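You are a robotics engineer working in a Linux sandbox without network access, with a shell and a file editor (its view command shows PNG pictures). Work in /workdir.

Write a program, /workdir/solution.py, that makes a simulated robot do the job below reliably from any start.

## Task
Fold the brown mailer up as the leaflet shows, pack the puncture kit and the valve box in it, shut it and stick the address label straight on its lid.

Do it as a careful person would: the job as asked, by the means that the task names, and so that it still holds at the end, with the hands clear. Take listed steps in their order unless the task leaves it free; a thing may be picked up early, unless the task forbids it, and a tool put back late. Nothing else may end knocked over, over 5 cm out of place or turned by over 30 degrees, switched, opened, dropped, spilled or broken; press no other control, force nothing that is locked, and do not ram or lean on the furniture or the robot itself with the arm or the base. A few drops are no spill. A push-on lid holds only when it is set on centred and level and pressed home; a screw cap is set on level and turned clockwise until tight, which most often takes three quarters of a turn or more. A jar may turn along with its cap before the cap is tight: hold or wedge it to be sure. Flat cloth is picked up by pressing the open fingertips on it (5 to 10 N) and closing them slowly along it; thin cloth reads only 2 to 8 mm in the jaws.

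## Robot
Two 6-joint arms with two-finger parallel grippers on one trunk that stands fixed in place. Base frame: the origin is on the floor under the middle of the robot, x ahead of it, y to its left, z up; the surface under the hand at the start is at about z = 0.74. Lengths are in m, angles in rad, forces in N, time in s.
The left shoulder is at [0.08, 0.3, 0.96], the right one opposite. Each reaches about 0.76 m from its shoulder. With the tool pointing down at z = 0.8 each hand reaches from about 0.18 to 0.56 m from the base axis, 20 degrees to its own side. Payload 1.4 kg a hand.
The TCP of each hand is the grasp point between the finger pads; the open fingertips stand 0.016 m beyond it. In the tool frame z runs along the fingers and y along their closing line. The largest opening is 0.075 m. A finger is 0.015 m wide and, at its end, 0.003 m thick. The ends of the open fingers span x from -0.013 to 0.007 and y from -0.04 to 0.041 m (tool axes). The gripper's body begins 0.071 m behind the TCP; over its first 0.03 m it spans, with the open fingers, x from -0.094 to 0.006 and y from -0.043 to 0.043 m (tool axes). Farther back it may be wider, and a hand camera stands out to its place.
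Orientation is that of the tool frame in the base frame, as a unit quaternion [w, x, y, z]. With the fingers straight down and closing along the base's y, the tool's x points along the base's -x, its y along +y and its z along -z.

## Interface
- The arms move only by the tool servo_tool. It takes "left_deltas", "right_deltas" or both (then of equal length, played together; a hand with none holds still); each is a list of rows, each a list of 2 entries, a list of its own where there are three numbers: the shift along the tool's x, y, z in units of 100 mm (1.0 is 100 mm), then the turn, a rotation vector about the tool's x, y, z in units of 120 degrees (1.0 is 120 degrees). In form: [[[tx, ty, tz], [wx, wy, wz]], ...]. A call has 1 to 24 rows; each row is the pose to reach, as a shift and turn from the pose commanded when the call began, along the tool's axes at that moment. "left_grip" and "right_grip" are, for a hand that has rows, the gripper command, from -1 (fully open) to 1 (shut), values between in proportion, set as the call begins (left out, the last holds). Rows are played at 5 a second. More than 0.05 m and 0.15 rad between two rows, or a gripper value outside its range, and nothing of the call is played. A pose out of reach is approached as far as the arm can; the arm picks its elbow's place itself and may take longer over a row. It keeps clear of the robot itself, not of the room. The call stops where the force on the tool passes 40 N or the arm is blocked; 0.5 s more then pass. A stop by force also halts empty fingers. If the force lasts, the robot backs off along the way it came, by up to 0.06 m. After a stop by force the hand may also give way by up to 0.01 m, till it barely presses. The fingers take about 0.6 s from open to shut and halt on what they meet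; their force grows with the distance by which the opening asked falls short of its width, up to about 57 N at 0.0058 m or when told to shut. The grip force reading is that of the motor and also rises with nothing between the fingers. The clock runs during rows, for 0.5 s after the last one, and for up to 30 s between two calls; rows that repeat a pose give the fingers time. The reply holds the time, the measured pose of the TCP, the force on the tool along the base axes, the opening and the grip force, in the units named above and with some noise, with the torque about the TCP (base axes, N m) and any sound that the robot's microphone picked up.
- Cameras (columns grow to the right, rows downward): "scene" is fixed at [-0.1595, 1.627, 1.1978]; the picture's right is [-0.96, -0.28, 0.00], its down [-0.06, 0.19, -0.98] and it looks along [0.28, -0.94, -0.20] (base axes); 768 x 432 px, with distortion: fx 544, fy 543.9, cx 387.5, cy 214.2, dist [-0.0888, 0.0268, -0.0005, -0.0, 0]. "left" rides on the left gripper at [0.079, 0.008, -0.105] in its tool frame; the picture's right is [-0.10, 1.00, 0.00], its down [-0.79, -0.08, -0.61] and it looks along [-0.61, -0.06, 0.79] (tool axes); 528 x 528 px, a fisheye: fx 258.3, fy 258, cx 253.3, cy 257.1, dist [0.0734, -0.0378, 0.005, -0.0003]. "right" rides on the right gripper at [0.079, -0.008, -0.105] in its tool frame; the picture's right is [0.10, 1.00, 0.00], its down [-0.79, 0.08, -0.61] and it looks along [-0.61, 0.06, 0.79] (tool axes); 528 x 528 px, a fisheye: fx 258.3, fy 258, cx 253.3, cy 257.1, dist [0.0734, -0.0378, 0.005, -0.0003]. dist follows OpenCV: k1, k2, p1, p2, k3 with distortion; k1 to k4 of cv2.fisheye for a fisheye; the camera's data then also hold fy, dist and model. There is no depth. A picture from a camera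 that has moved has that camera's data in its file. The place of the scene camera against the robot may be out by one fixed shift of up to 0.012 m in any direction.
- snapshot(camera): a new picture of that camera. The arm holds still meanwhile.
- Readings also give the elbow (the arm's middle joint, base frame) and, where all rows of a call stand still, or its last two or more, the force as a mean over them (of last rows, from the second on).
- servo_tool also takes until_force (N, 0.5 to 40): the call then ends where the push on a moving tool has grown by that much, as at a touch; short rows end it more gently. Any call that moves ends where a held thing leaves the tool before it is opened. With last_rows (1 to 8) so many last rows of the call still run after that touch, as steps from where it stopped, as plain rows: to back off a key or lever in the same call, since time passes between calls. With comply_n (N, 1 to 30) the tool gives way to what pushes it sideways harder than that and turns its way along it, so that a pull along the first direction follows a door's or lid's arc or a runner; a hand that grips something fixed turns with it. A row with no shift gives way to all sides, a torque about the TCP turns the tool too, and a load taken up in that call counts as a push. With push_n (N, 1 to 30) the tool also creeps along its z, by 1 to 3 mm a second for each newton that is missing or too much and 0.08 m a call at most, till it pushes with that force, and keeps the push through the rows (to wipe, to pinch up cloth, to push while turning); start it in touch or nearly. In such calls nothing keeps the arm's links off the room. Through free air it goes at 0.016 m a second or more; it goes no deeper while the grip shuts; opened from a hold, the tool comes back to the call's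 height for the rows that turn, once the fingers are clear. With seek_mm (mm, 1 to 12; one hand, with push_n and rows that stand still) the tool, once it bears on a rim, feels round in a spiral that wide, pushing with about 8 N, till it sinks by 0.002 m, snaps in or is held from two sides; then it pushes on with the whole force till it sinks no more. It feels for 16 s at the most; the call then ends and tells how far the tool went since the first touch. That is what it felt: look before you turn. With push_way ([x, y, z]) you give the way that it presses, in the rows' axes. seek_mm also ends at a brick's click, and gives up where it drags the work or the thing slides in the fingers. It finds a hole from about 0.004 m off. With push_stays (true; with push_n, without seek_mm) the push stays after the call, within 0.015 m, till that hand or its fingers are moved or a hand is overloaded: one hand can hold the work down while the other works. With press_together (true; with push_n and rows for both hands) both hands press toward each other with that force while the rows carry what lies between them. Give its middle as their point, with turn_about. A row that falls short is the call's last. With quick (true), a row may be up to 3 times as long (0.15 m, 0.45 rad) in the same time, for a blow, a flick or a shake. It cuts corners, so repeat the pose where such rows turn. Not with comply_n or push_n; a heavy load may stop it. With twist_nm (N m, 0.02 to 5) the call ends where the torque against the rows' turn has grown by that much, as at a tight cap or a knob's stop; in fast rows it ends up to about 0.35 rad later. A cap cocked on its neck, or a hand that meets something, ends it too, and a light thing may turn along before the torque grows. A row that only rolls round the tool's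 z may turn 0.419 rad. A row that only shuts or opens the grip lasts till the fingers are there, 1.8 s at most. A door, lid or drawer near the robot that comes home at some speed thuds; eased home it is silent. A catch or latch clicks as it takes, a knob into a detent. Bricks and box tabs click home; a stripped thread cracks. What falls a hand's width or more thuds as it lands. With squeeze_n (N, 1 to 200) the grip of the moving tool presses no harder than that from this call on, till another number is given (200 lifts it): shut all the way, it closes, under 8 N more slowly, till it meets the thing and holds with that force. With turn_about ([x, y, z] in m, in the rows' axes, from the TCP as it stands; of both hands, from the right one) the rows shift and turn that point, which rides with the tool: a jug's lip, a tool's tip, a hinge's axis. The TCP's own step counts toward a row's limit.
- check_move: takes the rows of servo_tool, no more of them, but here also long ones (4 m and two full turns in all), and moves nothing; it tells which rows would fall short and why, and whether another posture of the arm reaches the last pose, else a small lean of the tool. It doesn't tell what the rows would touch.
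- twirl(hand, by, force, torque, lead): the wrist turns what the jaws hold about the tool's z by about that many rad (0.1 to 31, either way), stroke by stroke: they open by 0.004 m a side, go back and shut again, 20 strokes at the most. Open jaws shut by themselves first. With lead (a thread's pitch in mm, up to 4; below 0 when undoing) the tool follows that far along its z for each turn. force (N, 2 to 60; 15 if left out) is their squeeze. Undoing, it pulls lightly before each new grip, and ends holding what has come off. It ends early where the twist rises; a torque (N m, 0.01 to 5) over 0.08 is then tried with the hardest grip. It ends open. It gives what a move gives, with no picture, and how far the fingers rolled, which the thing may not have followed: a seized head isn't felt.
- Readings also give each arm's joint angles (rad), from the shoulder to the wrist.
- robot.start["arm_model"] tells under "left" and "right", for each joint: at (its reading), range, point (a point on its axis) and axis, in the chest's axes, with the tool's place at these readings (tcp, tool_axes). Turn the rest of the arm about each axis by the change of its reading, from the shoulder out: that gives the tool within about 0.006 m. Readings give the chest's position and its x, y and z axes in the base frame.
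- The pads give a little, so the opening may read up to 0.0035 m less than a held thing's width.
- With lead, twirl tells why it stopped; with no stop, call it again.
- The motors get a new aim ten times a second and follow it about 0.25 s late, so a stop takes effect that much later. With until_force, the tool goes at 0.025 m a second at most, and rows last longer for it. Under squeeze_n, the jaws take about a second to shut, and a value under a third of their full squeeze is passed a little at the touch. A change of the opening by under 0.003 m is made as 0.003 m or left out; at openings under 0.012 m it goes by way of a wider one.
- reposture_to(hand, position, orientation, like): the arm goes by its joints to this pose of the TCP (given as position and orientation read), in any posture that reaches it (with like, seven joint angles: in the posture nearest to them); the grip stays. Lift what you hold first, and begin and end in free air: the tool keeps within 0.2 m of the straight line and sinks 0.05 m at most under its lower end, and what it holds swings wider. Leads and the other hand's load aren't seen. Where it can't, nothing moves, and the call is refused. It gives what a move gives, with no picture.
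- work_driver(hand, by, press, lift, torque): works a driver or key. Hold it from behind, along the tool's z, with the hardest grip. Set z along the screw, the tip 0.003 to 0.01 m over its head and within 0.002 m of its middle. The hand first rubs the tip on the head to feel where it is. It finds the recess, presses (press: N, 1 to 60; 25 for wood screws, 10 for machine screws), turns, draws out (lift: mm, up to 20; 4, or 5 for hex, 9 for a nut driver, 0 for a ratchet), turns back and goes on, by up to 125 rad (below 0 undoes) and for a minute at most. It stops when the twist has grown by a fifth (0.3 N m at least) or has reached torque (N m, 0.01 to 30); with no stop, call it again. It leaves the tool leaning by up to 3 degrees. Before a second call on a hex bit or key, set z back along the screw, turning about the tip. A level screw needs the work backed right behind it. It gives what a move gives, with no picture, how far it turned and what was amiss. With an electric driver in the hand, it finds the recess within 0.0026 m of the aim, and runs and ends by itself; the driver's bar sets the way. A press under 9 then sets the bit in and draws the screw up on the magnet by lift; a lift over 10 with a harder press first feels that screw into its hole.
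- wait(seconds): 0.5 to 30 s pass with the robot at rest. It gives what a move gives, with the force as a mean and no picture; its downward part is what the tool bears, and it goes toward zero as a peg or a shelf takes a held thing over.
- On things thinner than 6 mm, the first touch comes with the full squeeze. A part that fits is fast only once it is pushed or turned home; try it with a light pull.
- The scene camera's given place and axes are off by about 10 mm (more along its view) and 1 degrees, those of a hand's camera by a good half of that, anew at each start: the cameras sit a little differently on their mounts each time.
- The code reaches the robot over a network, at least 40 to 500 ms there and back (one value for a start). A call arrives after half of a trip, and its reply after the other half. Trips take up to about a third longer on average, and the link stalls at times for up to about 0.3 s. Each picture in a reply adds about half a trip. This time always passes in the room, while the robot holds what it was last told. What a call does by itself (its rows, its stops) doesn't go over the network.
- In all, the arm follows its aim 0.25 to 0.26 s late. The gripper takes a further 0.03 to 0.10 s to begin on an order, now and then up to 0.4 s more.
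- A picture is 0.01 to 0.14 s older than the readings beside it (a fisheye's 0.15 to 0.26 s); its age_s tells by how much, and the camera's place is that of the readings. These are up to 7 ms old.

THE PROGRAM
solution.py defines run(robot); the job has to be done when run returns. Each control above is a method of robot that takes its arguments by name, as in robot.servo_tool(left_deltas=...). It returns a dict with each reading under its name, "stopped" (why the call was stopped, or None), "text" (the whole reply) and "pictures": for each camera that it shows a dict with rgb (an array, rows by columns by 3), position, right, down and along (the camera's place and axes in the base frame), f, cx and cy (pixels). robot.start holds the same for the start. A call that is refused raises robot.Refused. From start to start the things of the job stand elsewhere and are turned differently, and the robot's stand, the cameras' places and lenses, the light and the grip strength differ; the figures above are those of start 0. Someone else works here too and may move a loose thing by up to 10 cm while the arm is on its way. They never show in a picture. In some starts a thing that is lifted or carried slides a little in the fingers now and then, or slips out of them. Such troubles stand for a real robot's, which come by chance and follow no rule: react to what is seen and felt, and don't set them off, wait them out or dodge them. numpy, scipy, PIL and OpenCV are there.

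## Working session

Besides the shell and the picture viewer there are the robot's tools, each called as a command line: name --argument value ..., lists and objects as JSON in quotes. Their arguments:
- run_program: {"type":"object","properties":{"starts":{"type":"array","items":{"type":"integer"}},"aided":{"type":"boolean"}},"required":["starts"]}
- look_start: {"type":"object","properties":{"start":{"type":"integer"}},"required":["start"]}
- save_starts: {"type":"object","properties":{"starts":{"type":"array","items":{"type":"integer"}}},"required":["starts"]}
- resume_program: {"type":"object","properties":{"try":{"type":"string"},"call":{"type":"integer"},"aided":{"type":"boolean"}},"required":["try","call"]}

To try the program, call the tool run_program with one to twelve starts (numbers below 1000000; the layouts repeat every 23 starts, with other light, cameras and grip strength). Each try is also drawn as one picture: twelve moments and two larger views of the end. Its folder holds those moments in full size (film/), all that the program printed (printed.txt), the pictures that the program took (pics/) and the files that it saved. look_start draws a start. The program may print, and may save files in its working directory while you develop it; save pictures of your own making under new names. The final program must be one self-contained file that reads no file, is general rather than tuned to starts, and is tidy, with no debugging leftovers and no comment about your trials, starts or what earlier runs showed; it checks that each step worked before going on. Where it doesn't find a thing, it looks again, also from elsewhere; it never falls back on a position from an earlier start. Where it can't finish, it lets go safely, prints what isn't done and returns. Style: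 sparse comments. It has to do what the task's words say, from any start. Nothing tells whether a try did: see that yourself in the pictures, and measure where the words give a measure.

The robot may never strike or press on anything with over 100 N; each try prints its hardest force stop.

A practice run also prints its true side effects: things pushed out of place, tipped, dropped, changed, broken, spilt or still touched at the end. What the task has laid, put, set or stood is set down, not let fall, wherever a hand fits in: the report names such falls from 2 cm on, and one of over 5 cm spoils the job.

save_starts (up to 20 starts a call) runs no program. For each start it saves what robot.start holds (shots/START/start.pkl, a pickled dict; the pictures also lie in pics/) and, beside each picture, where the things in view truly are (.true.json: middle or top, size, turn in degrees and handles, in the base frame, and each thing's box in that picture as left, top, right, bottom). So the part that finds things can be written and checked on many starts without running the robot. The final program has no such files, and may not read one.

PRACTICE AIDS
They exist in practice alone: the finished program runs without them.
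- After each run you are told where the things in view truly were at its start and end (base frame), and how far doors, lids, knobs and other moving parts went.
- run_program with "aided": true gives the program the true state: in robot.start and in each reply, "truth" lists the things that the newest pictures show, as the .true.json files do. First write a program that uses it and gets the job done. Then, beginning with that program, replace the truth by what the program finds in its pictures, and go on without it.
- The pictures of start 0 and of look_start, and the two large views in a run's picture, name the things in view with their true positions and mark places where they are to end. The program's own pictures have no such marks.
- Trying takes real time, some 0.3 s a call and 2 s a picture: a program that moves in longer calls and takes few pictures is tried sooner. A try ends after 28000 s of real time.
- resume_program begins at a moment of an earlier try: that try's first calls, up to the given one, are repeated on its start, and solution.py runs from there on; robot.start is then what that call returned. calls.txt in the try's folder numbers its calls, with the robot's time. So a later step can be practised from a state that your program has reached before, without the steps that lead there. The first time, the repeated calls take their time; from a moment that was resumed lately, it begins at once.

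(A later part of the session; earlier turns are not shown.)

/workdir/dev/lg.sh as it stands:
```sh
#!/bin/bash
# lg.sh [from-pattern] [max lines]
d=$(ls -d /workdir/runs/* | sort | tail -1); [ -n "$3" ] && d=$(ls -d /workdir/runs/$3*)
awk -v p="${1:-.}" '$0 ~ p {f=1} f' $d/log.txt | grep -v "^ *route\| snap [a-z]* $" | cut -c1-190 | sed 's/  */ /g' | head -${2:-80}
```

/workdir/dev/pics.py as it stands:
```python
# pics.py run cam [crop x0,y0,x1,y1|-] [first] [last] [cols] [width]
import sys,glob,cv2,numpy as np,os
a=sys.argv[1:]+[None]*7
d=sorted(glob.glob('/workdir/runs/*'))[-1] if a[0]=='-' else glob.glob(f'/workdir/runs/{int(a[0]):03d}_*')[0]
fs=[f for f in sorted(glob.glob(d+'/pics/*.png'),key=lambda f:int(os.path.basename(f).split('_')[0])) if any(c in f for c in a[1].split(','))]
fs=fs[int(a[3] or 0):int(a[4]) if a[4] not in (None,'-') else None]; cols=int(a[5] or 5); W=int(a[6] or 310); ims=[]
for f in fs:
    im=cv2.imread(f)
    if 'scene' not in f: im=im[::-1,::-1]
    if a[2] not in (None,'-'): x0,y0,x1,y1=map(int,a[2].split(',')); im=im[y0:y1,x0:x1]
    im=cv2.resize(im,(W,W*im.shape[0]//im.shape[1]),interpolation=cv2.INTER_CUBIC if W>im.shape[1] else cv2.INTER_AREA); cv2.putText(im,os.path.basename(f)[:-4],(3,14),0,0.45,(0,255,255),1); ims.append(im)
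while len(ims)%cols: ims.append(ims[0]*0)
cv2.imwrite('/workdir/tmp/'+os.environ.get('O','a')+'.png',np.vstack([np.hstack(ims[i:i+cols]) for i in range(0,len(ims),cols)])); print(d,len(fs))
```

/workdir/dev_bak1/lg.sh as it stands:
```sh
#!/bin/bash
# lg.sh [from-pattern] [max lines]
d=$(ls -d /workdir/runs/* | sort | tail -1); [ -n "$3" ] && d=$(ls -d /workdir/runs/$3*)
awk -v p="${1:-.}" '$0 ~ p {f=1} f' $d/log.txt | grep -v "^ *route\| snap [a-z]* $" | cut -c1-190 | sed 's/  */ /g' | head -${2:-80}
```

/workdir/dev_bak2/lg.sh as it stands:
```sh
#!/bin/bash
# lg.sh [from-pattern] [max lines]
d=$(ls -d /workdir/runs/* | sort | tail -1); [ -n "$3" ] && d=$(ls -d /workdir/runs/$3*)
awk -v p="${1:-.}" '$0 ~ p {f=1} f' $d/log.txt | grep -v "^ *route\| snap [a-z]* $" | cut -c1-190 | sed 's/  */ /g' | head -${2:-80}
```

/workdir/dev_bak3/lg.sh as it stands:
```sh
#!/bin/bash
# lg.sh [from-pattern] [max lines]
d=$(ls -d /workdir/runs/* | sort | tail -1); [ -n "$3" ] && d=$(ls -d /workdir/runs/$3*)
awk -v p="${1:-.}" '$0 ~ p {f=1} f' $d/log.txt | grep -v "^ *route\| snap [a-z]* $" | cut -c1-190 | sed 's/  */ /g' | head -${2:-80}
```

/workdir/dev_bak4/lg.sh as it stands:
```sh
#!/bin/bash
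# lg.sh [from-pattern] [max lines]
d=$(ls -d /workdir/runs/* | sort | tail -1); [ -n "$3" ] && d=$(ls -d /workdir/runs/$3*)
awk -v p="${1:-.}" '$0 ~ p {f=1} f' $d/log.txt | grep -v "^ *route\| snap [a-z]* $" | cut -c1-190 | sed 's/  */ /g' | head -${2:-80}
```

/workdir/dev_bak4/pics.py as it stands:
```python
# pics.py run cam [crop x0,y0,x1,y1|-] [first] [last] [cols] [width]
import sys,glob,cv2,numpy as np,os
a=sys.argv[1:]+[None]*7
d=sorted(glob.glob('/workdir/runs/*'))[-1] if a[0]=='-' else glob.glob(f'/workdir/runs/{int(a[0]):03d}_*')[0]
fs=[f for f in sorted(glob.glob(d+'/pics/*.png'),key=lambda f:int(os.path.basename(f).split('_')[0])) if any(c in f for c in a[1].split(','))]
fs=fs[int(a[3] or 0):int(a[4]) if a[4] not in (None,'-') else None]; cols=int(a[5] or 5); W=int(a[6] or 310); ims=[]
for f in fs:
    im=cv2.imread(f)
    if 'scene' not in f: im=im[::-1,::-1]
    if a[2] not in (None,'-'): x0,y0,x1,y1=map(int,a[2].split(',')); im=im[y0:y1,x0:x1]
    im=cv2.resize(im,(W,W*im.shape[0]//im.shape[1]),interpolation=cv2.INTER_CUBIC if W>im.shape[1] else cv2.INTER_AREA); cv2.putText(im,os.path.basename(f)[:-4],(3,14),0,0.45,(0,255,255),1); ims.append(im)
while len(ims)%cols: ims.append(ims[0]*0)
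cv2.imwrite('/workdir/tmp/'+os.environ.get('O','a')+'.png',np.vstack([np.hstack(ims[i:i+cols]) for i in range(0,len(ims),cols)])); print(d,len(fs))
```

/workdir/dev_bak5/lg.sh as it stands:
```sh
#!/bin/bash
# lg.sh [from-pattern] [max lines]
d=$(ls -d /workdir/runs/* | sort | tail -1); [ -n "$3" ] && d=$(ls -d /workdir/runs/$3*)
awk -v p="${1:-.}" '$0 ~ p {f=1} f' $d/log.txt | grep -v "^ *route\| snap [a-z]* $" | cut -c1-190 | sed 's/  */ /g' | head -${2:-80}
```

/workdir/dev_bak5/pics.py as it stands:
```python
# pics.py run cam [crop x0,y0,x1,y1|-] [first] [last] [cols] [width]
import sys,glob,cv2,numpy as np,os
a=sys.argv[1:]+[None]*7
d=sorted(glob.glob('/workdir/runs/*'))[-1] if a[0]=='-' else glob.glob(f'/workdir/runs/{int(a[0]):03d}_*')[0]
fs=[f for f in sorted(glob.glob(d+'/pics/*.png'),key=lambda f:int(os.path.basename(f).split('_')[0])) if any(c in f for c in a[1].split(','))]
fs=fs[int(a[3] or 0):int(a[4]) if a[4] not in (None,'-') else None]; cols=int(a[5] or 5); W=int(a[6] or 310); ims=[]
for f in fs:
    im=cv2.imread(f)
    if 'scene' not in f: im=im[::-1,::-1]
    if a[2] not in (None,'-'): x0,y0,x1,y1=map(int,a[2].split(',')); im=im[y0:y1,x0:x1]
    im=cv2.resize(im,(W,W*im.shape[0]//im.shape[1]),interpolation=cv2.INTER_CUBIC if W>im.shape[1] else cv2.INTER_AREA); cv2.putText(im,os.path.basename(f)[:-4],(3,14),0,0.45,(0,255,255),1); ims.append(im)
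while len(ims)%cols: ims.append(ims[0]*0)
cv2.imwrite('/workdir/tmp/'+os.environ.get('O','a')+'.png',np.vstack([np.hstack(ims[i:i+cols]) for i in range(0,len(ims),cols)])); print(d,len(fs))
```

run_program --starts '[0,3,5,8]' --aided true

```text
start 0: the program crashed; ended at 74 s after 34 calls; force stops 0; side effects: none; picture: runs/061_start0/film.png
truly, at the start (base frame, m): brown mailer middle [0.346, 0.094, 0.741], turned -104.0 degrees; puncture kit middle [0.233, 0.359, 0.748], turned 91.0 degrees; brown mailer inside top [0.35, 0.093, 0.743], turned -104.0 degrees; valve box middle [0.433, 0.349, 0.748], turned -11.0 degrees; address label middle [0.428, -0.119, 0.815], turned -107.0 degrees; brown mailer right wall top middle [0.31, -0.044, 0.741], turned to 0.0 degrees (shut 90.0, open 0.0); brown mailer right outer wall middle [0.318, -0.014, 0.741], turned to 0.0 degrees (shut 90.0, open 0.0); brown mailer right front ear middle [0.234, 0.012, 0.741], turned to -0.0 degrees (shut 90.0, open 0.0); brown mailer right inner wall middle [0.303, -0.073, 0.741], turned to 0.0 degrees (shut 90.0, open 0.0); brown mailer left inner wall middle [0.389, 0.26, 0.741], turned to 0.0 degrees (shut 90.0, open 0.0); brown mailer left wall top middle [0.381, 0.231, 0.741], turned to 0.0 degrees (shut 90.0, open 0.0); brown mailer left front ear middle [0.288, 0.219, 0.741], turned to -0.0 degrees (shut 90.0, open 0.0); brown mailer left outer wall middle [0.374, 0.201, 0.741], turned to 0.0 degrees (shut 90.0, open 0.0); brown mailer right back ear middle [0.404, -0.032, 0.741], turned to 0.0 degrees (shut 90.0, open 0.0); brown mailer front wall middle [0.26, 0.116, 0.741], turned to 0.0 degrees (shut 90.0, open 0.0); brown mailer left back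 ear middle [0.458, 0.175, 0.741], turned to 0.0 degrees (shut 90.0, open 0.0)
truly, at the end (base frame, m): brown mailer middle [0.346, 0.094, 0.741], turned -104.0 degrees; puncture kit middle [0.233, 0.359, 0.748], turned 91.0 degrees; brown mailer inside top [0.35, 0.093, 0.743], turned -104.0 degrees; valve box middle [0.433, 0.349, 0.748], turned -11.0 degrees; address label middle [0.428, -0.119, 0.815], turned -107.0 degrees; brown mailer left front ear middle [0.288, 0.219, 0.741], turned to -0.0 degrees (shut 90.0, open 0.0); brown mailer left inner wall middle [0.389, 0.26, 0.741], turned to 0.0 degrees (shut 90.0, open 0.0); brown mailer left wall top middle [0.381, 0.231, 0.741], turned to 0.0 degrees (shut 90.0, open 0.0); brown mailer left outer wall middle [0.374, 0.201, 0.741], turned to 0.0 degrees (shut 90.0, open 0.0); brown mailer front wall middle [0.26, 0.116, 0.741], turned to 0.0 degrees (shut 90.0, open 0.0); brown mailer left back ear middle [0.458, 0.175, 0.741], turned to 0.0 degrees (shut 90.0, open 0.0); brown mailer right front ear middle [0.234, 0.012, 0.741], turned to -0.0 degrees (shut 90.0, open 0.0); brown mailer back wall middle [0.432, 0.071, 0.741], turned to -0.0 degrees (shut 90.0, open 0.0); label feeder middle [0.453, -0.127, 0.777], turned -107.0 degrees; brown mailer right inner wall middle [0.303, -0.073, 0.741], turned to 0.0 degrees (shut 90.0, open 0.0); brown mailer right outer wall middle [0.318, -0.014, 0.741], turned to 0.0 degrees (shut 90.0, open 0.0)
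truly, parts that move: brown mailer right wall top turns from 90 (shut) to 0 (open) degrees: 0 at the start, 0 to 0 on the way, 0 at the end; brown mailer right outer wall turns from 90 (shut) to 0 (open) degrees: 0 at the start, 0 to 0 on the way, 0 at the end; brown mailer right front ear turns from 90 (shut) to 0 (open) degrees: -0 at the start, -0 to -0 on the way, -0 at the end; brown mailer right inner wall turns from 90 (shut) to 0 (open) degrees: 0 at the start, 0 to 0 on the way, 0 at the end; brown mailer left inner wall turns from 90 (shut) to 0 (open) degrees: 0 at the start, 0 to 0 on the way, 0 at the end; brown mailer left wall top turns from 90 (shut) to 0 (open) degrees: 0 at the start, 0 to 0 on the way, 0 at the end; brown mailer left front ear turns from 90 (shut) to 0 (open) degrees: -0 at the start, -0 to -0 on the way, -0 at the end; brown mailer left outer wall turns from 90 (shut) to 0 (open) degrees: 0 at the start, 0 to 0 on the way, 0 at the end
mark cal 31
Traceback (most recent call last):
  File "solution.py", line 2369, in run
    try: main()
         ~~~~^^
  File "solution.py", line 2397, in main
    f(); J.n += 1; mark(name)
    ~^^
  File "solution.py", line 2377, in f
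    if steps[0]: J.perform(*steps); J.inspect()
                 ~~~~~~~~~^^^^^^^^
  File "solution.py", line 2293, in perform
    self.make_room([step, *later])
    ~~~~~~~~~~~~~~^^^^^^^^^^^^^^^^
  File "solution.py", line 2286, in make_room
    self.put_aside(nearest, floor, way)
    ~~~~~~~~~~~~~~^^^^^^^^^^^^^^^^^^^^^
  File "solution.py", line 2255, in put_aside
    plan.step.perform(self, *plan[2:])
    ~~~~~~~~~~~~~~~~~^^^^^^^^^^^^^^^^^
  File "solution.py", line 1093, in perform
    self.do(job, arm, way, seat)
    ~~~~~~~^^^^^^^^^^^^^^^^^^^^^
  File "solution.py", line 1756, in do
    self.sight(job, job.approach(arm, self.at_start(way, 50)))
    ~~~~~~~~~~^^^^^^^^^^^^^^^^^^^^^^^^^^^^^^^^^^^^^^^^^^^^^^^^
  File "solution.py", line 1736, in sight
    raise Missing(self.name)
<run_path>.Missing: puncture kit

start 3: the program crashed; ended at 971 s after 433 calls; force stops 1, the hardest at 40 N; side effects: spares box front is still touched; picture: runs/061_start3/film.png
truly, at the start (base frame, m): brown mailer middle [0.555, -0.011, 0.741], turned 70.0 degrees; puncture kit middle [0.244, 0.245, 0.748], turned 178.0 degrees; brown mailer inside top [0.551, -0.01, 0.743], turned 70.0 degrees; valve box middle [0.474, 0.223, 0.748], turned -49.0 degrees; address label middle [0.249, -0.425, 0.815], turned -81.0 degrees; brown mailer tuck flap middle [0.311, 0.078, 0.741], turned to -0.0 degrees (shut 90.0, open 0.0); brown mailer left lid wing middle [0.356, -0.036, 0.741], turned to 0.0 degrees (shut 90.0, open 0.0); brown mailer left back ear middle [0.436, -0.081, 0.741], turned to 0.0 degrees (shut 90.0, open 0.0); brown mailer lid middle [0.389, 0.05, 0.741], turned to -0.0 degrees (shut 90.0, open 0.0); brown mailer right lid wing middle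 [0.42, 0.137, 0.741], turned to 0.0 degrees (shut 90.0, open 0.0); brown mailer left inner wall middle [0.496, -0.173, 0.741], turned to 0.0 degrees (shut 90.0, open 0.0); brown mailer left wall top middle [0.506, -0.144, 0.741], turned to 0.0 degrees (shut 90.0, open 0.0); brown mailer left outer wall middle [0.517, -0.115, 0.741], turned to 0.0 degrees (shut 90.0, open 0.0); brown mailer back wall middle [0.471, 0.02, 0.741], turned to -0.0 degrees (shut 90.0, open 0.0); label feeder middle [0.274, -0.422, 0.777], turned -81.0 degrees; brown mailer right back ear middle [0.51, 0.12, 0.741], turned to 0.0 degrees (shut 90.0, open 0.0)
truly, at the end (base frame, m): brown mailer middle [0.411, 0.051, 0.753], turned -90.0 degrees; puncture kit middle [0.244, 0.245, 0.748], turned 178.0 degrees; brown mailer inside top [0.415, 0.051, 0.754], turned -90.0 degrees; valve box middle [0.377, 0.47, 0.748], turned 24.0 degrees; address label middle [0.249, -0.425, 0.815], turned -81.0 degrees; brown mailer front wall middle [0.35, 0.05, 0.79], turned to 80.0 degrees (shut 90.0, open 0.0); brown mailer right inner wall middle [0.411, -0.121, 0.753], turned to 1.3 degrees (shut 90.0, open 0.0); brown mailer right wall top middle [0.411, -0.091, 0.751], turned to 1.3 degrees (shut 90.0, open 0.0); brown mailer left front ear middle [0.378, 0.131, 0.792], turned to 89.2 degrees (shut 90.0, open 0.0); brown mailer right front ear middle [0.377, -0.03, 0.788], turned to 88.3 degrees (shut 90.0, open 0.0); brown mailer right outer wall middle [0.411, -0.06, 0.751], turned to 1.5 degrees (shut 90.0, open 0.0); brown mailer left outer wall middle [0.412, 0.162, 0.756], turned to 0.2 degrees (shut 90.0, open 0.0); brown mailer left back ear middle [0.455, 0.132, 0.78], turned to 86.9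 degrees (shut 90.0, open 0.0); brown mailer back wall middle [0.481, 0.05, 0.77], turned to 79.8 degrees (shut 90.0, open 0.0); brown mailer right back ear middle [0.455, -0.031, 0.775], turned to 87.7 degrees (shut 90.0, open 0.0); brown mailer lid middle [0.509, 0.048, 0.853], turned to 0.6 degrees (shut 90.0, open 0.0)
truly, parts that move: brown mailer tuck flap turns from 90 (shut) to 0 (open) degrees: -0 at the start, -0 to -0 on the way, 0 at the end; brown mailer left lid wing turns from 90 (shut) to 0 (open) degrees: 0 at the start, 0 to 0 on the way, 0 at the end; brown mailer left back ear turns from 90 (shut) to 0 (open) degrees: 0 at the start, -16.3 to 150.4 on the way, 86.9 at the end; brown mailer lid turns from 90 (shut) to 0 (open) degrees: -0 at the start, -0.4 to 3.7 on the way, 0.6 at the end; brown mailer right lid wing turns from 90 (shut) to 0 (open) degrees: 0 at the start, 0 to 3.3 on the way, 0.8 at the end; brown mailer left inner wall turns from 90 (shut) to 0 (open) degrees: 0 at the start, 0 to 0 on the way, -0 at the end; brown mailer left wall top turns from 90 (shut) to 0 (open) degrees: 0 at the start, 0 to 0 on the way, -0 at the end; brown mailer left outer wall turns from 90 (shut) to 0 (open) degrees: 0 at the start, 0 to 0.8 on the way, 0.2 at the end
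mark cal 31
mark prise 124
mark tilt 155
mark flatten 166
mark front 217
mark back 247
mark front_ear_l 291
mark front_ear_r 323
mark back_ear_l 370
mark back_ear_r 400
mark stand 418
Traceback (most recent call last):
  File "solution.py", line 2369, in run
    try: main()
         ~~~~^^
  File "solution.py", line 2397, in main
    f(); J.n += 1; mark(name)
    ~^^
  File "solution.py", line 2377, in f
    if steps[0]: J.perform(*steps); J.inspect()
                 ~~~~~~~~~^^^^^^^^
  File "solution.py", line 2298, in perform
    plan.step.perform(self, *plan[2:])
    ~~~~~~~~~~~~~~~~~^^^^^^^^^^^^^^^^^
  File "solution.py", line 1093, in perform
    self.do(job, arm, way, seat)
    ~~~~~~~^^^^^^^^^^^^^^^^^^^^^
  File "solution.py", line 1670, in do
    job.follow(arm, self.under(way)[2:], 0.02)
    ~~~~~~~~~~^^^^^^^^^^^^^^^^^^^^^^^^^^^^^^^^
  File "solution.py", line 2113, in follow
    self.body.play({arm: path}, speed, {arm: 1 - 2 * keys[0].gap / WIDE if grip is None else grip}, **options)
    ~~~~~~~~~~~~~~^^^^^^^^^^^^^^^^^^^^^^^^^^^^^^^^^^^^^^^^^^^^^^^^^^^^^^^^^^^^^^^^^^^^^^^^^^^^^^^^^^^^^^^^^^^^
  File "solution.py", line 311, in play
    return self.send(commands, **options)
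           ~~~~~~~~~^^^^^^^^^^^^^^^^^^^^^
  File "solution.py", line 330, in send
    raise Snag(stopped or "out of reach")
<run_path>.Snag: stopped in row 8 (right hand): the force on the tool passed its limit at 40 N (the readings are from after the stop); the commanded pose is now the measured one

start 5: the program crashed; ended at 77 s after 34 calls; force stops 0; side effects: none; picture: runs/061_start5/film.png
truly, at the start (base frame, m): brown mailer middle [0.301, 0.09, 0.741], turned -167.0 degrees; puncture kit middle [0.268, 0.28, 0.748], turned 99.0 degrees; brown mailer inside top [0.302, 0.086, 0.743], turned -167.0 degrees; valve box middle [0.468, 0.365, 0.748], turned 43.0 degrees; address label middle [0.409, -0.286, 0.815], turned -63.0 degrees; brown mailer right back ear middle [0.217, -0.02, 0.741], turned to 0.0 degrees (shut 90.0, open 0.0); brown mailer front wall middle [0.281, 0.177, 0.741], turned to 0.0 degrees (shut 90.0, open 0.0); brown mailer back wall middle [0.321, 0.003, 0.741], turned to -0.0 degrees (shut 90.0, open 0.0); brown mailer left front ear middle [0.386, 0.2, 0.741], turned to -0.0 degrees (shut 90.0, open 0.0); brown mailer right lid wing middle [0.252, -0.104, 0.741], turned to 0.0 degrees (shut 90.0, open 0.0); brown mailer lid middle [0.341, -0.082, 0.741], turned to -0.0 degrees (shut 90.0, open 0.0); brown mailer right outer wall middle [0.193, 0.065, 0.741], turned to 0.0 degrees (shut 90.0, open 0.0); brown mailer left outer wall middle [0.409, 0.116, 0.741], turned to 0.0 degrees (shut 90.0, open 0.0); brown mailer right wall top middle [0.163, 0.058, 0.741], turned to -0.0 degrees (shut 90.0, open 0.0); brown mailer left wall top middle [0.439, 0.123, 0.741], turned to 0.0 degrees (shut 90.0, open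 0.0); brown mailer right inner wall middle [0.133, 0.051, 0.741], turned to -0.0 degrees (shut 90.0, open 0.0)
truly, at the end (base frame, m): brown mailer middle [0.301, 0.09, 0.741], turned -167.0 degrees; puncture kit middle [0.268, 0.28, 0.748], turned 99.0 degrees; brown mailer inside top [0.302, 0.086, 0.743], turned -167.0 degrees; valve box middle [0.468, 0.365, 0.748], turned 43.0 degrees; address label middle [0.409, -0.286, 0.815], turned -63.0 degrees; brown mailer front wall middle [0.281, 0.177, 0.741], turned to 0.0 degrees (shut 90.0, open 0.0); brown mailer left front ear middle [0.386, 0.2, 0.741], turned to -0.0 degrees (shut 90.0, open 0.0); brown mailer right front ear middle [0.177, 0.151, 0.741], turned to -0.0 degrees (shut 90.0, open 0.0); brown mailer left outer wall middle [0.409, 0.116, 0.741], turned to 0.0 degrees (shut 90.0, open 0.0); brown mailer right outer wall middle [0.193, 0.065, 0.741], turned to 0.0 degrees (shut 90.0, open 0.0); brown mailer left wall top middle [0.439, 0.123, 0.741], turned to 0.0 degrees (shut 90.0, open 0.0); brown mailer right wall top middle [0.163, 0.058, 0.741], turned to -0.0 degrees (shut 90.0, open 0.0); brown mailer left inner wall middle [0.469, 0.129, 0.741], turned to 0.0 degrees (shut 90.0, open 0.0); brown mailer right inner wall middle [0.133, 0.051, 0.741], turned to -0.0 degrees (shut 90.0, open 0.0); label feeder middle [0.432, -0.274, 0.777], turned -63.0 degrees; brown mailer back wall middle [0.321, 0.003, 0.741], turned to -0.0 degrees (shut 90.0, open 0.0)
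truly, parts that move: brown mailer right back ear turns from 90 (shut) to 0 (open) degrees: 0 at the start, 0 to 0 on the way, 0 at the end; brown mailer front wall turns from 90 (shut) to 0 (open) degrees: 0 at the start, 0 to 0 on the way, 0 at the end; brown mailer back wall turns from 90 (shut) to 0 (open) degrees: -0 at the start, -0 to -0 on the way, -0 at the end; brown mailer left front ear turns from 90 (shut) to 0 (open) degrees: -0 at the start, -0 to -0 on the way, -0 at the end; brown mailer right lid wing turns from 90 (shut) to 0 (open) degrees: 0 at the start, 0 to 0 on the way, 0 at the end; brown mailer lid turns from 90 (shut) to 0 (open) degrees: -0 at the start, -0 to -0 on the way, -0 at the end; brown mailer right outer wall turns from 90 (shut) to 0 (open) degrees: 0 at the start, 0 to 0 on the way, 0 at the end; brown mailer left outer wall turns from 90 (shut) to 0 (open) degrees: 0 at the start, 0 to 0 on the way, 0 at the end
mark cal 31
Traceback (most recent call last):
  File "solution.py", line 2369, in run
    try: main()
         ~~~~^^
  File "solution.py", line 2397, in main
    f(); J.n += 1; mark(name)
    ~^^
  File "solution.py", line 2377, in f
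    if steps[0]: J.perform(*steps); J.inspect()
                 ~~~~~~~~~^^^^^^^^
  File "solution.py", line 2293, in perform
    self.make_room([step, *later])
    ~~~~~~~~~~~~~~^^^^^^^^^^^^^^^^
  File "solution.py", line 2286, in make_room
    self.put_aside(nearest, floor, way)
    ~~~~~~~~~~~~~~^^^^^^^^^^^^^^^^^^^^^
  File "solution.py", line 2255, in put_aside
    plan.step.perform(self, *plan[2:])
    ~~~~~~~~~~~~~~~~~^^^^^^^^^^^^^^^^^
  File "solution.py", line 1093, in perform
    self.do(job, arm, way, seat)
    ~~~~~~~^^^^^^^^^^^^^^^^^^^^^
  File "solution.py", line 1756, in do
    self.sight(job, job.approach(arm, self.at_start(way, 50)))
    ~~~~~~~~~~^^^^^^^^^^^^^^^^^^^^^^^^^^^^^^^^^^^^^^^^^^^^^^^^
  File "solution.py", line 1736, in sight
    raise Missing(self.name)
<run_path>.Missing: puncture kit

start 8: the program crashed; ended at 153 s after 58 calls; force stops 1, the hardest at 40 N; side effects: spares box is still touched; picture: runs/061_start8/film.png
truly, at the start (base frame, m): brown mailer middle [0.364, 0.071, 0.741], turned -108.0 degrees; puncture kit middle [0.308, 0.434, 0.748], turned -42.0 degrees; brown mailer inside top [0.368, 0.07, 0.743], turned -108.0 degrees; valve box middle [0.32, 0.325, 0.748], turned -172.0 degrees; address label middle [0.325, -0.232, 0.815], turned -127.0 degrees; brown mailer left front ear middle [0.313, 0.2, 0.741], turned to -0.0 degrees (shut 90.0, open 0.0); brown mailer right front ear middle [0.247, -0.003, 0.741], turned to -0.0 degrees (shut 90.0, open 0.0); brown mailer right wall top middle [0.32, -0.064, 0.741], turned to 0.0 degrees (shut 90.0, open 0.0); brown mailer right outer wall middle [0.329, -0.034, 0.741], turned to 0.0 degrees (shut 90.0, open 0.0); brown mailer right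 inner wall middle [0.311, -0.092, 0.741], turned to 0.0 degrees (shut 90.0, open 0.0); brown mailer left inner wall middle [0.417, 0.235, 0.741], turned to 0.0 degrees (shut 90.0, open 0.0); brown mailer left wall top middle [0.408, 0.206, 0.741], turned to 0.0 degrees (shut 90.0, open 0.0); brown mailer left outer wall middle [0.398, 0.177, 0.741], turned to 0.0 degrees (shut 90.0, open 0.0); brown mailer front wall middle [0.279, 0.099, 0.741], turned to 0.0 degrees (shut 90.0, open 0.0); brown mailer right back ear middle [0.414, -0.058, 0.741], turned to 0.0 degrees (shut 90.0, open 0.0); label feeder middle [0.345, -0.248, 0.777], turned -127.0 degrees
truly, at the end (base frame, m): brown mailer middle [0.369, 0.061, 0.741], turned -108.0 degrees; puncture kit middle [0.308, 0.434, 0.748], turned -42.0 degrees; brown mailer inside top [0.372, 0.06, 0.743], turned -108.0 degrees; valve box middle [0.32, 0.325, 0.748], turned -172.0 degrees; address label middle [0.325, -0.232, 0.815], turned -127.0 degrees; brown mailer right back ear middle [0.418, -0.068, 0.742], turned to 0.0 degrees (shut 90.0, open 0.0); brown mailer back wall middle [0.453, 0.033, 0.741], turned to 0.0 degrees (shut 90.0, open 0.0); brown mailer left outer wall middle [0.404, 0.167, 0.742], turned to 0.0 degrees (shut 90.0, open 0.0); brown mailer right lid wing middle [0.509, -0.082, 0.742], turned to 0.0 degrees (shut 90.0, open 0.0); brown mailer left back ear middle [0.486, 0.136, 0.742], turned to 0.0 degrees (shut 90.0, open 0.0); brown mailer right wall top middle [0.324, -0.073, 0.742], turned to -0.0 degrees (shut 90.0, open 0.0); brown mailer right inner wall middle [0.315, -0.102, 0.742], turned to -0.0 degrees (shut 90.0, open 0.0); brown mailer right outer wall middle [0.334,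 -0.044, 0.742], turned to 0.0 degrees (shut 90.0, open 0.0); brown mailer left wall top middle [0.413, 0.196, 0.742], turned to -0.0 degrees (shut 90.0, open 0.0); brown mailer front wall middle [0.285, 0.089, 0.742], turned to 0.0 degrees (shut 90.0, open 0.0); brown mailer left front ear middle [0.319, 0.191, 0.742], turned to 0.0 degrees (shut 90.0, open 0.0)
truly, parts that move: brown mailer left front ear turns from 90 (shut) to 0 (open) degrees: -0 at the start, -0 to -0 on the way, 0 at the end; brown mailer right front ear turns from 90 (shut) to 0 (open) degrees: -0 at the start, -0 to -0 on the way, 0 at the end; brown mailer right wall top turns from 90 (shut) to 0 (open) degrees: 0 at the start, 0 to 0 on the way, -0 at the end; brown mailer right outer wall turns from 90 (shut) to 0 (open) degrees: 0 at the start, 0 to 0 on the way, 0 at the end; brown mailer right inner wall turns from 90 (shut) to 0 (open) degrees: 0 at the start, 0 to 0 on the way, -0 at the end; brown mailer left inner wall turns from 90 (shut) to 0 (open) degrees: 0 at the start, 0 to 0 on the way, -0 at the end; brown mailer left wall top turns from 90 (shut) to 0 (open) degrees: 0 at the start, 0 to 0 on the way, -0 at the end; brown mailer left outer wall turns from 90 (shut) to 0 (open) degrees: 0 at the start, 0 to 0 on the way, 0 at the end
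mark cal 31
mark prise 47
Traceback (most recent call last):
  File "solution.py", line 2369, in run
    try: main()
         ~~~~^^
  File "solution.py", line 2397, in main
    f(); J.n += 1; mark(name)
    ~^^
  File "solution.py", line 2377, in f
    if steps[0]: J.perform(*steps); J.inspect()
                 ~~~~~~~~~^^^^^^^^
  File "solution.py", line 2298, in perform
    plan.step.perform(self, *plan[2:])
    ~~~~~~~~~~~~~~~~~^^^^^^^^^^^^^^^^^
  File "solution.py", line 1093, in perform
    self.do(job, arm, way, seat)
    ~~~~~~~^^^^^^^^^^^^^^^^^^^^^
  File "solution.py", line 1550, in do
    job.bear(arm, keys[1:] + keys[-1:])
    ~~~~~~~~^^^^^^^^^^^^^^^^^^^^^^^^^^^
  File "solution.py", line 2120, in bear
    self.follow(arm, [key._replace(push=key.push * force / norm(key.push[0]))], speed)
    ~~~~~~~~~~~^^^^^^^^^^^^^^^^^^^^^^^^^^^^^^^^^^^^^^^^^^^^^^^^^^^^^^^^^^^^^^^^^^^^^^^
  File "solution.py", line 2113, in follow
    self.body.play({arm: path}, speed, {arm: 1 - 2 * keys[0].gap / WIDE if grip is None else grip}, **options)
    ~~~~~~~~~~~~~~^^^^^^^^^^^^^^^^^^^^^^^^^^^^^^^^^^^^^^^^^^^^^^^^^^^^^^^^^^^^^^^^^^^^^^^^^^^^^^^^^^^^^^^^^^^^
  File "solution.py", line 311, in play
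    return self.send(commands, **options)
           ~~~~~~~~~^^^^^^^^^^^^^^^^^^^^^
  File "solution.py", line 330, in send
    raise Snag(stopped or "out of reach")
<run_path>.Snag: stopped in row 5 (right hand): the force on the tool passed its limit at 40 N (the readings are from after the stop); the commanded pose is now the measured one
```

View /workdir/runs/061_start8/film.png

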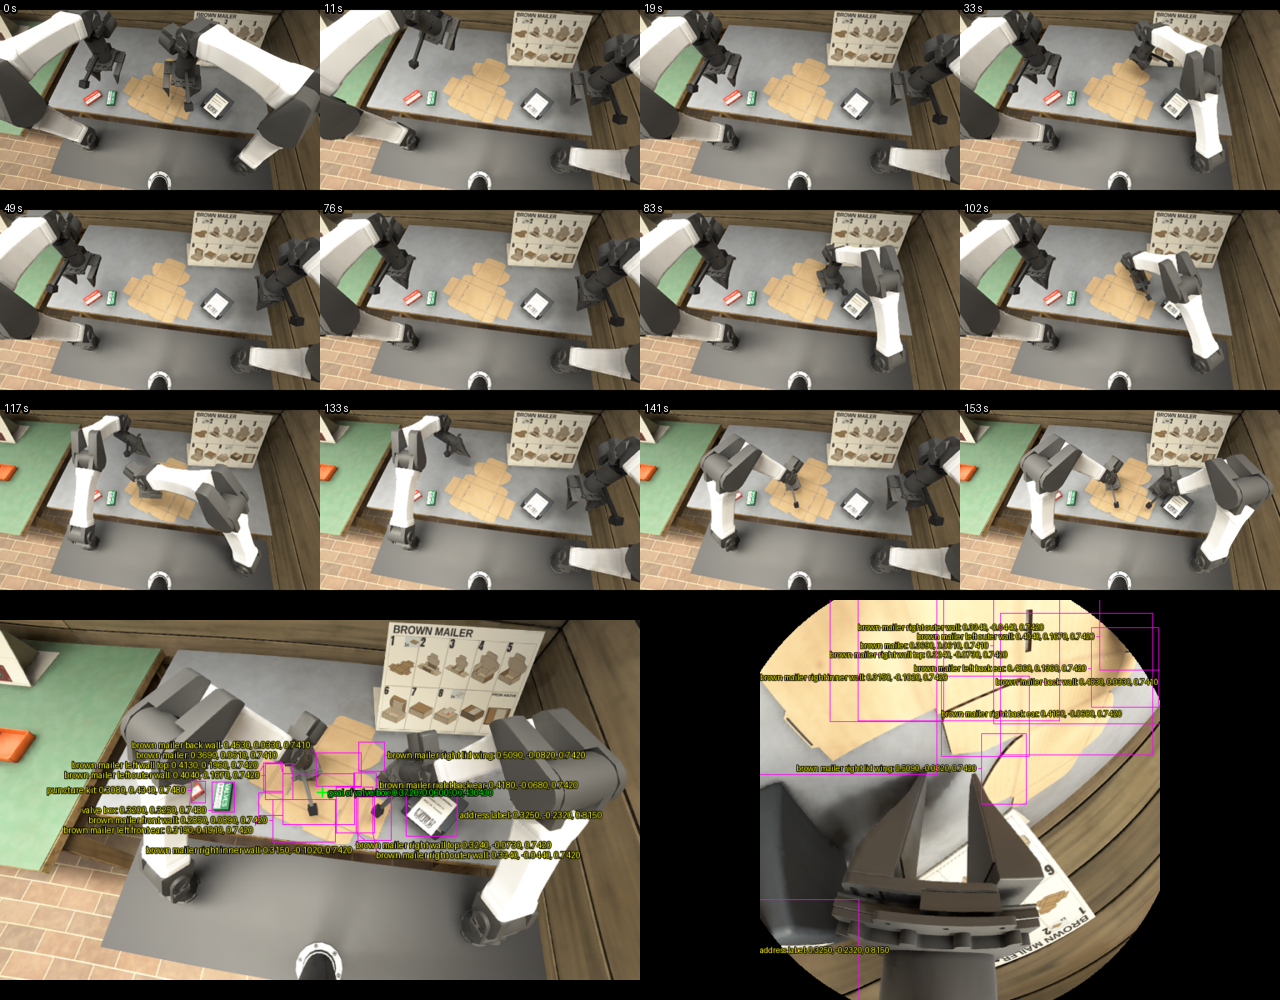

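```bash
cd /workdir/dev; ./lg.sh "MARK cal" 60 061_start8; grep -l -i "spares" -r ../shots/*/ --include=*.json | head -30 | xargs -n1 dirname | sort -u
```

```text
MARK cal 31
PLAN front 24.1 right [1, -60, 0] seat 
32 l [-57.5 402.8 230.6] e [-0.2 -0.5 0.6] F [ 2. -2. 1.] g 0.0/35 
33 r [-58.7 -84.3 11.3] e [ 1.3 -0.3 -0.1] F [-4. -0. 0.] g 74.9/0 
 fit 13 off [102.7 -87.8] 128.8 {}
35 r [-58.8 -84. 10.5] e [ 1.2 0. -1. ] F [-3. -1. 1.] g 74.9/0 
36 r [-62.8 -82.6 7.3] e [-2.8 1.4 5.9] F [ 1. -0. 32.] g 74.9/0 
37 r [-62.4 -69.1 8.2] e [-2.4 14.9 6.7] F [ 0. 1. 31.] g 17.1/10 w[ 4. 0.7 -1. ] mailer=(368, 60, 742, -108, 0)
38 r [-61. -61.7 11.4] e [-1. 19.5 5.4] F [-0. 1. 28.] g 0.0/21 w[ 1.4 -0.3 -0.8] 
39 r [-59.6 -61.4 12.5] e [ 0.4 18.6 2.2] F [-1. 0. 28.] g 0.0/21 
40 r [-60. -62.8 13.1] e [ 0. 15.5 -1.3] F [-1. 1. 26.] g 0.0/21 
41 r [-58.4 -88.6 24. ] e [ 1.6 -10.3 9.6] F [-0. -2. 12.] g 74.1/0 w[-5.2 -0.7 0.1] 
42 r [-59.1 -79.2 30.6] e [ 0.9 -0.9 -3.9] F [-1. -0. -2.] g 74.9/0 mailer=(368, 62, 742, -108, 0)
43 r [-39.2 75.9 110.5] e [-0.5 -1.5 -2.7] F [ 2. 2. -1.] g 74.9/0 
45 l [127.5 114.9 132.3] e [1.7 1.4 1.7] F [-1. 2. 0.] g 0.0/36 
 SYNC {}
 fit 17 off [103.5 -70. ] 128.8 {}
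MARK prise 47
 try [480. 55. 7.5] lack 0.0
 try [480. 40. 37.5] lack 0.2
 try [480. 55. 30.] lack 0.3
 try [480. 40. 7.5] lack 0.0
 try [465. 40. 37.5] lack 0.3
 try [465. 40. 0.] lack 0.0
 try [465. 10. 30.] lack 0.1
 try [480. 55. 7.5] lack 0.0
 try [405. 40. -52.5] lack 3.2
 try [471.5 -8. 20.8] lack 0.0
 try [480. 55. 45.] lack 0.2
 try [450. -5. 7.5] lack 4.5
 try [465. 85. 30.] lack 0.1
 try [510. 10. 37.5] lack 9.0
 try [480. 40. -7.5] lack 0.2
 try [510. 40. 15.] lack 0.1
 try [435. 55. 22.5] lack 0.0
 try [465. 85. 0.] lack 0.0
 try [420. 10. 37.5] lack 2.9
 try [390. 145. -45.] lack 4.4
 try [465. 55. 52.5] lack 0.2
 try [525. 70. 30.] lack 6.8
 try [405. 40. -52.5] lack 3.2
 try [465. 100. 37.5] lack 0.3
 try [540. 40. 7.5] lack 0.1
 try [480. 55. -15.] lack 0.1
PLAN back 16.0 right -60/20/30 -60/0/45 -60/0/45 -60/0/45 seat [-19. 99. 5.] (0, 20, -15)
48 r [-306.2 -238.4 230.6] e [0. 0.6 0.6] F [1. 0. 0.] g 74.9/0 
49 l [-20. 100.1 13.2] e [-0.6 1.5 -1.8] F [ 2. -2. -1.] g 0.0/35 
 fit 20 off [104.1 -70.3] 129.0 {}
51 l [-19.3 98.8 14.2] e [ 0.1 0.2 -0.8] F [-0. 1. 0.] g 0.0/36 
52 l [-16.1 95.9 10.3] e [ 3.2 -2.7 5.3] F [-2. 3. 28.] g 0.0/36 mailer=(368, 62, 741, -108, 0)
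53 r [-74.3 -92.7 17.5] e [-2.1 0.4 -1.2] F [ 0. -0. 2.] g 30.4/0 
 fit 21 off [104.1 -72.2] 128.5 {'front': (3, 0)}
55 r [-73.8 -93.1 16.9] e [-1.6 0. -1.8] F [ 2. 1. -1.] g 30.4/0 
56 r [-75. -93.3 13.5] e [-2.7 -0.2 2.8] F [-4. -1. 9.] g 30.4/0 
57 r [-73.7 -93. 13.5] e [-8.4 0.5 2.7] F [-9. -1. 12.] g 30.4/1 w[ 0.4 1.6 -0.1] 
58 r [-63.1 -94.2 12.6] e [-107.3 8.4 -15.6] F [ 2. -1. -1.] g 30.4/0 w[-17.4 7.3 -9. ] mailer=(369, 61, 741, -108, 0)
 !! stopped in row 5 (right hand): the force on the tool passed its limit at 40 N (the readings are from after the stop); the commanded pose is now the measured one ['stopped in row 5 (rigdirname: missing operand
Try 'dirname --help' for more information.
```

```bash
cd /workdir/dev && for s in 8 0 5 3; do echo == $s; grep -v "^[0-9]* [lr] \|route\|snap" ../runs/061_start$s/log.txt | sed 's/  */ /g' | head -14 | cut -c1-150; done; ls ../runs/061_start8 ../runs/061_start8/pics | head -70 | tr '\n' ' '
```

```text
== 8
 blank 0.5582775
 label 0.51021653
 box puncture kit 3.039473450247184
 box valve box 2.8668149107452243
 fit 11 off [102.5 -86.9] 129.0 {}
 fit 8 off [102.2 -87.3] 128.9 {}
 fit 15 off [102.2 -87.4] 128.9 {}
 fit 12 off [102.7 -88.1] 128.8 {}
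 fit 17 off [102.5 -87.8] 128.7 {}
 fit 14 off [102.5 -87.9] 128.8 {}
MARK cal 31
PLAN front 24.1 right [1, -60, 0] seat 
 fit 13 off [102.7 -87.8] 128.8 {}
 SYNC {}
== 0
 blank 0.8621393
 label 0.72462934
 box puncture kit 0.8843283200613966
 box valve box 2.771744170385849
 fit 191 off [2.5 1.5] -0.2 {}
 fit 162 off [2.8 1.9] -0.1 {}
 fit 187 off [2.6 1.4] -0.2 {}
 fit 220 off [ 5.1 -0.4] -0.5 {}
 fit 178 off [4.9 0.1] -0.6 {}
 fit 158 off [4.4 0.5] -0.5 {}
MARK cal 31
 try [ 350.4 94.5 -104.5] lack 8.9
 try [375. 160. -45.] lack -2.1
PLAN aside puncture kit 53 (np.float64(6.445529589248581), (180, -15, 0))
== 5
 blank 0.6828244
 label 0.7070088
 box puncture kit 1.3344367136462414
 box valve box 2.8407016210801563
 fit 138 off [0.9 1. ] -0.3 {}
 fit 168 off [0.8 0.2] -0.3 {}
 fit 117 off [ 0.7 -0. ] -0.3 {}
 fit 173 off [-0.1 0.1] -0.1 {}
 fit 151 off [-0.7 0.9] -0.1 {}
 fit 177 off [-1.4 1.4] 0.0 {}
MARK cal 31
 try [ 360. 145. -142.5] lack -3.0
PLAN aside puncture kit 65 (np.float64(26.456955161287453), (180, 0, 0))
 fit 56 off [-1.3 1.1] 0.0 {}
== 3
 blank 0.744732
 label 0.69449025
 box puncture kit 3.8741851090082546
 box valve box 3.2815329238433435
 fit 231 off [ 8.3 -0.4] 0.1 {}
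 fit 195 off [ 8. -1.6] 0.0 {}
 fit 154 off [ 7.9 -2.3] 0.0 {}
 fit 229 off [ 7.2 -1. ] 0.1 {}
 fit 149 off [ 7.4 -1.4] -0.0 {}
 fit 177 off [ 7.2 -1.1] -0.0 {}
MARK cal 31
 try [480. 55. 37.5] lack 7.1
 try [480. 40. 150.] lack -3.0
PLAN aside valve box 92 (np.float64(26.92789203412225), (180, 30, 0))
../runs/061_start8: cal.pkl calls.txt film film.png log.txt pics printed.txt prise.pkl rec.pkl s_0047.pkl solution.py v_0003.pkl v_0005.pkl v_0007.pkl v_0009.pkl v_0012.pkl v_0014.pkl v_0016.pkl v_0018.pkl v_0020.pkl v_0022.pkl v_0024.pkl v_0027.pkl v_0029.pkl v_0031.pkl v_0034.pkl v_0044.pkl v_0046.pkl v_0050.pkl v_0054.pkl  ../runs/061_start8/pics: 000_left.json 000_left.png 000_right.json 000_right.png 000_scene.json 000_scene.png 004_left.json 004_left.png 006_left.json 006_left.png 009_left.json 009_left.png 011_left.json 011_left.png 015_right.json 015_right.png 017_right.json 017_right.png 020_right.json 020_right.png 022_right.json 022_right.png 025_right.json 025_right.png 028_right.json 028_right.png 030_right.json 030_right.png 034_left.json 034_left.png 037_left.json 037_left.png 039_left.json 039_left.png 043_right.json 043_right.png 057_right.json 
```

```bash
cd /workdir/dev && O=a python3 pics.py - left,right - 0 10 5 300
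```

```text
/workdir/runs/061_start8 10
```

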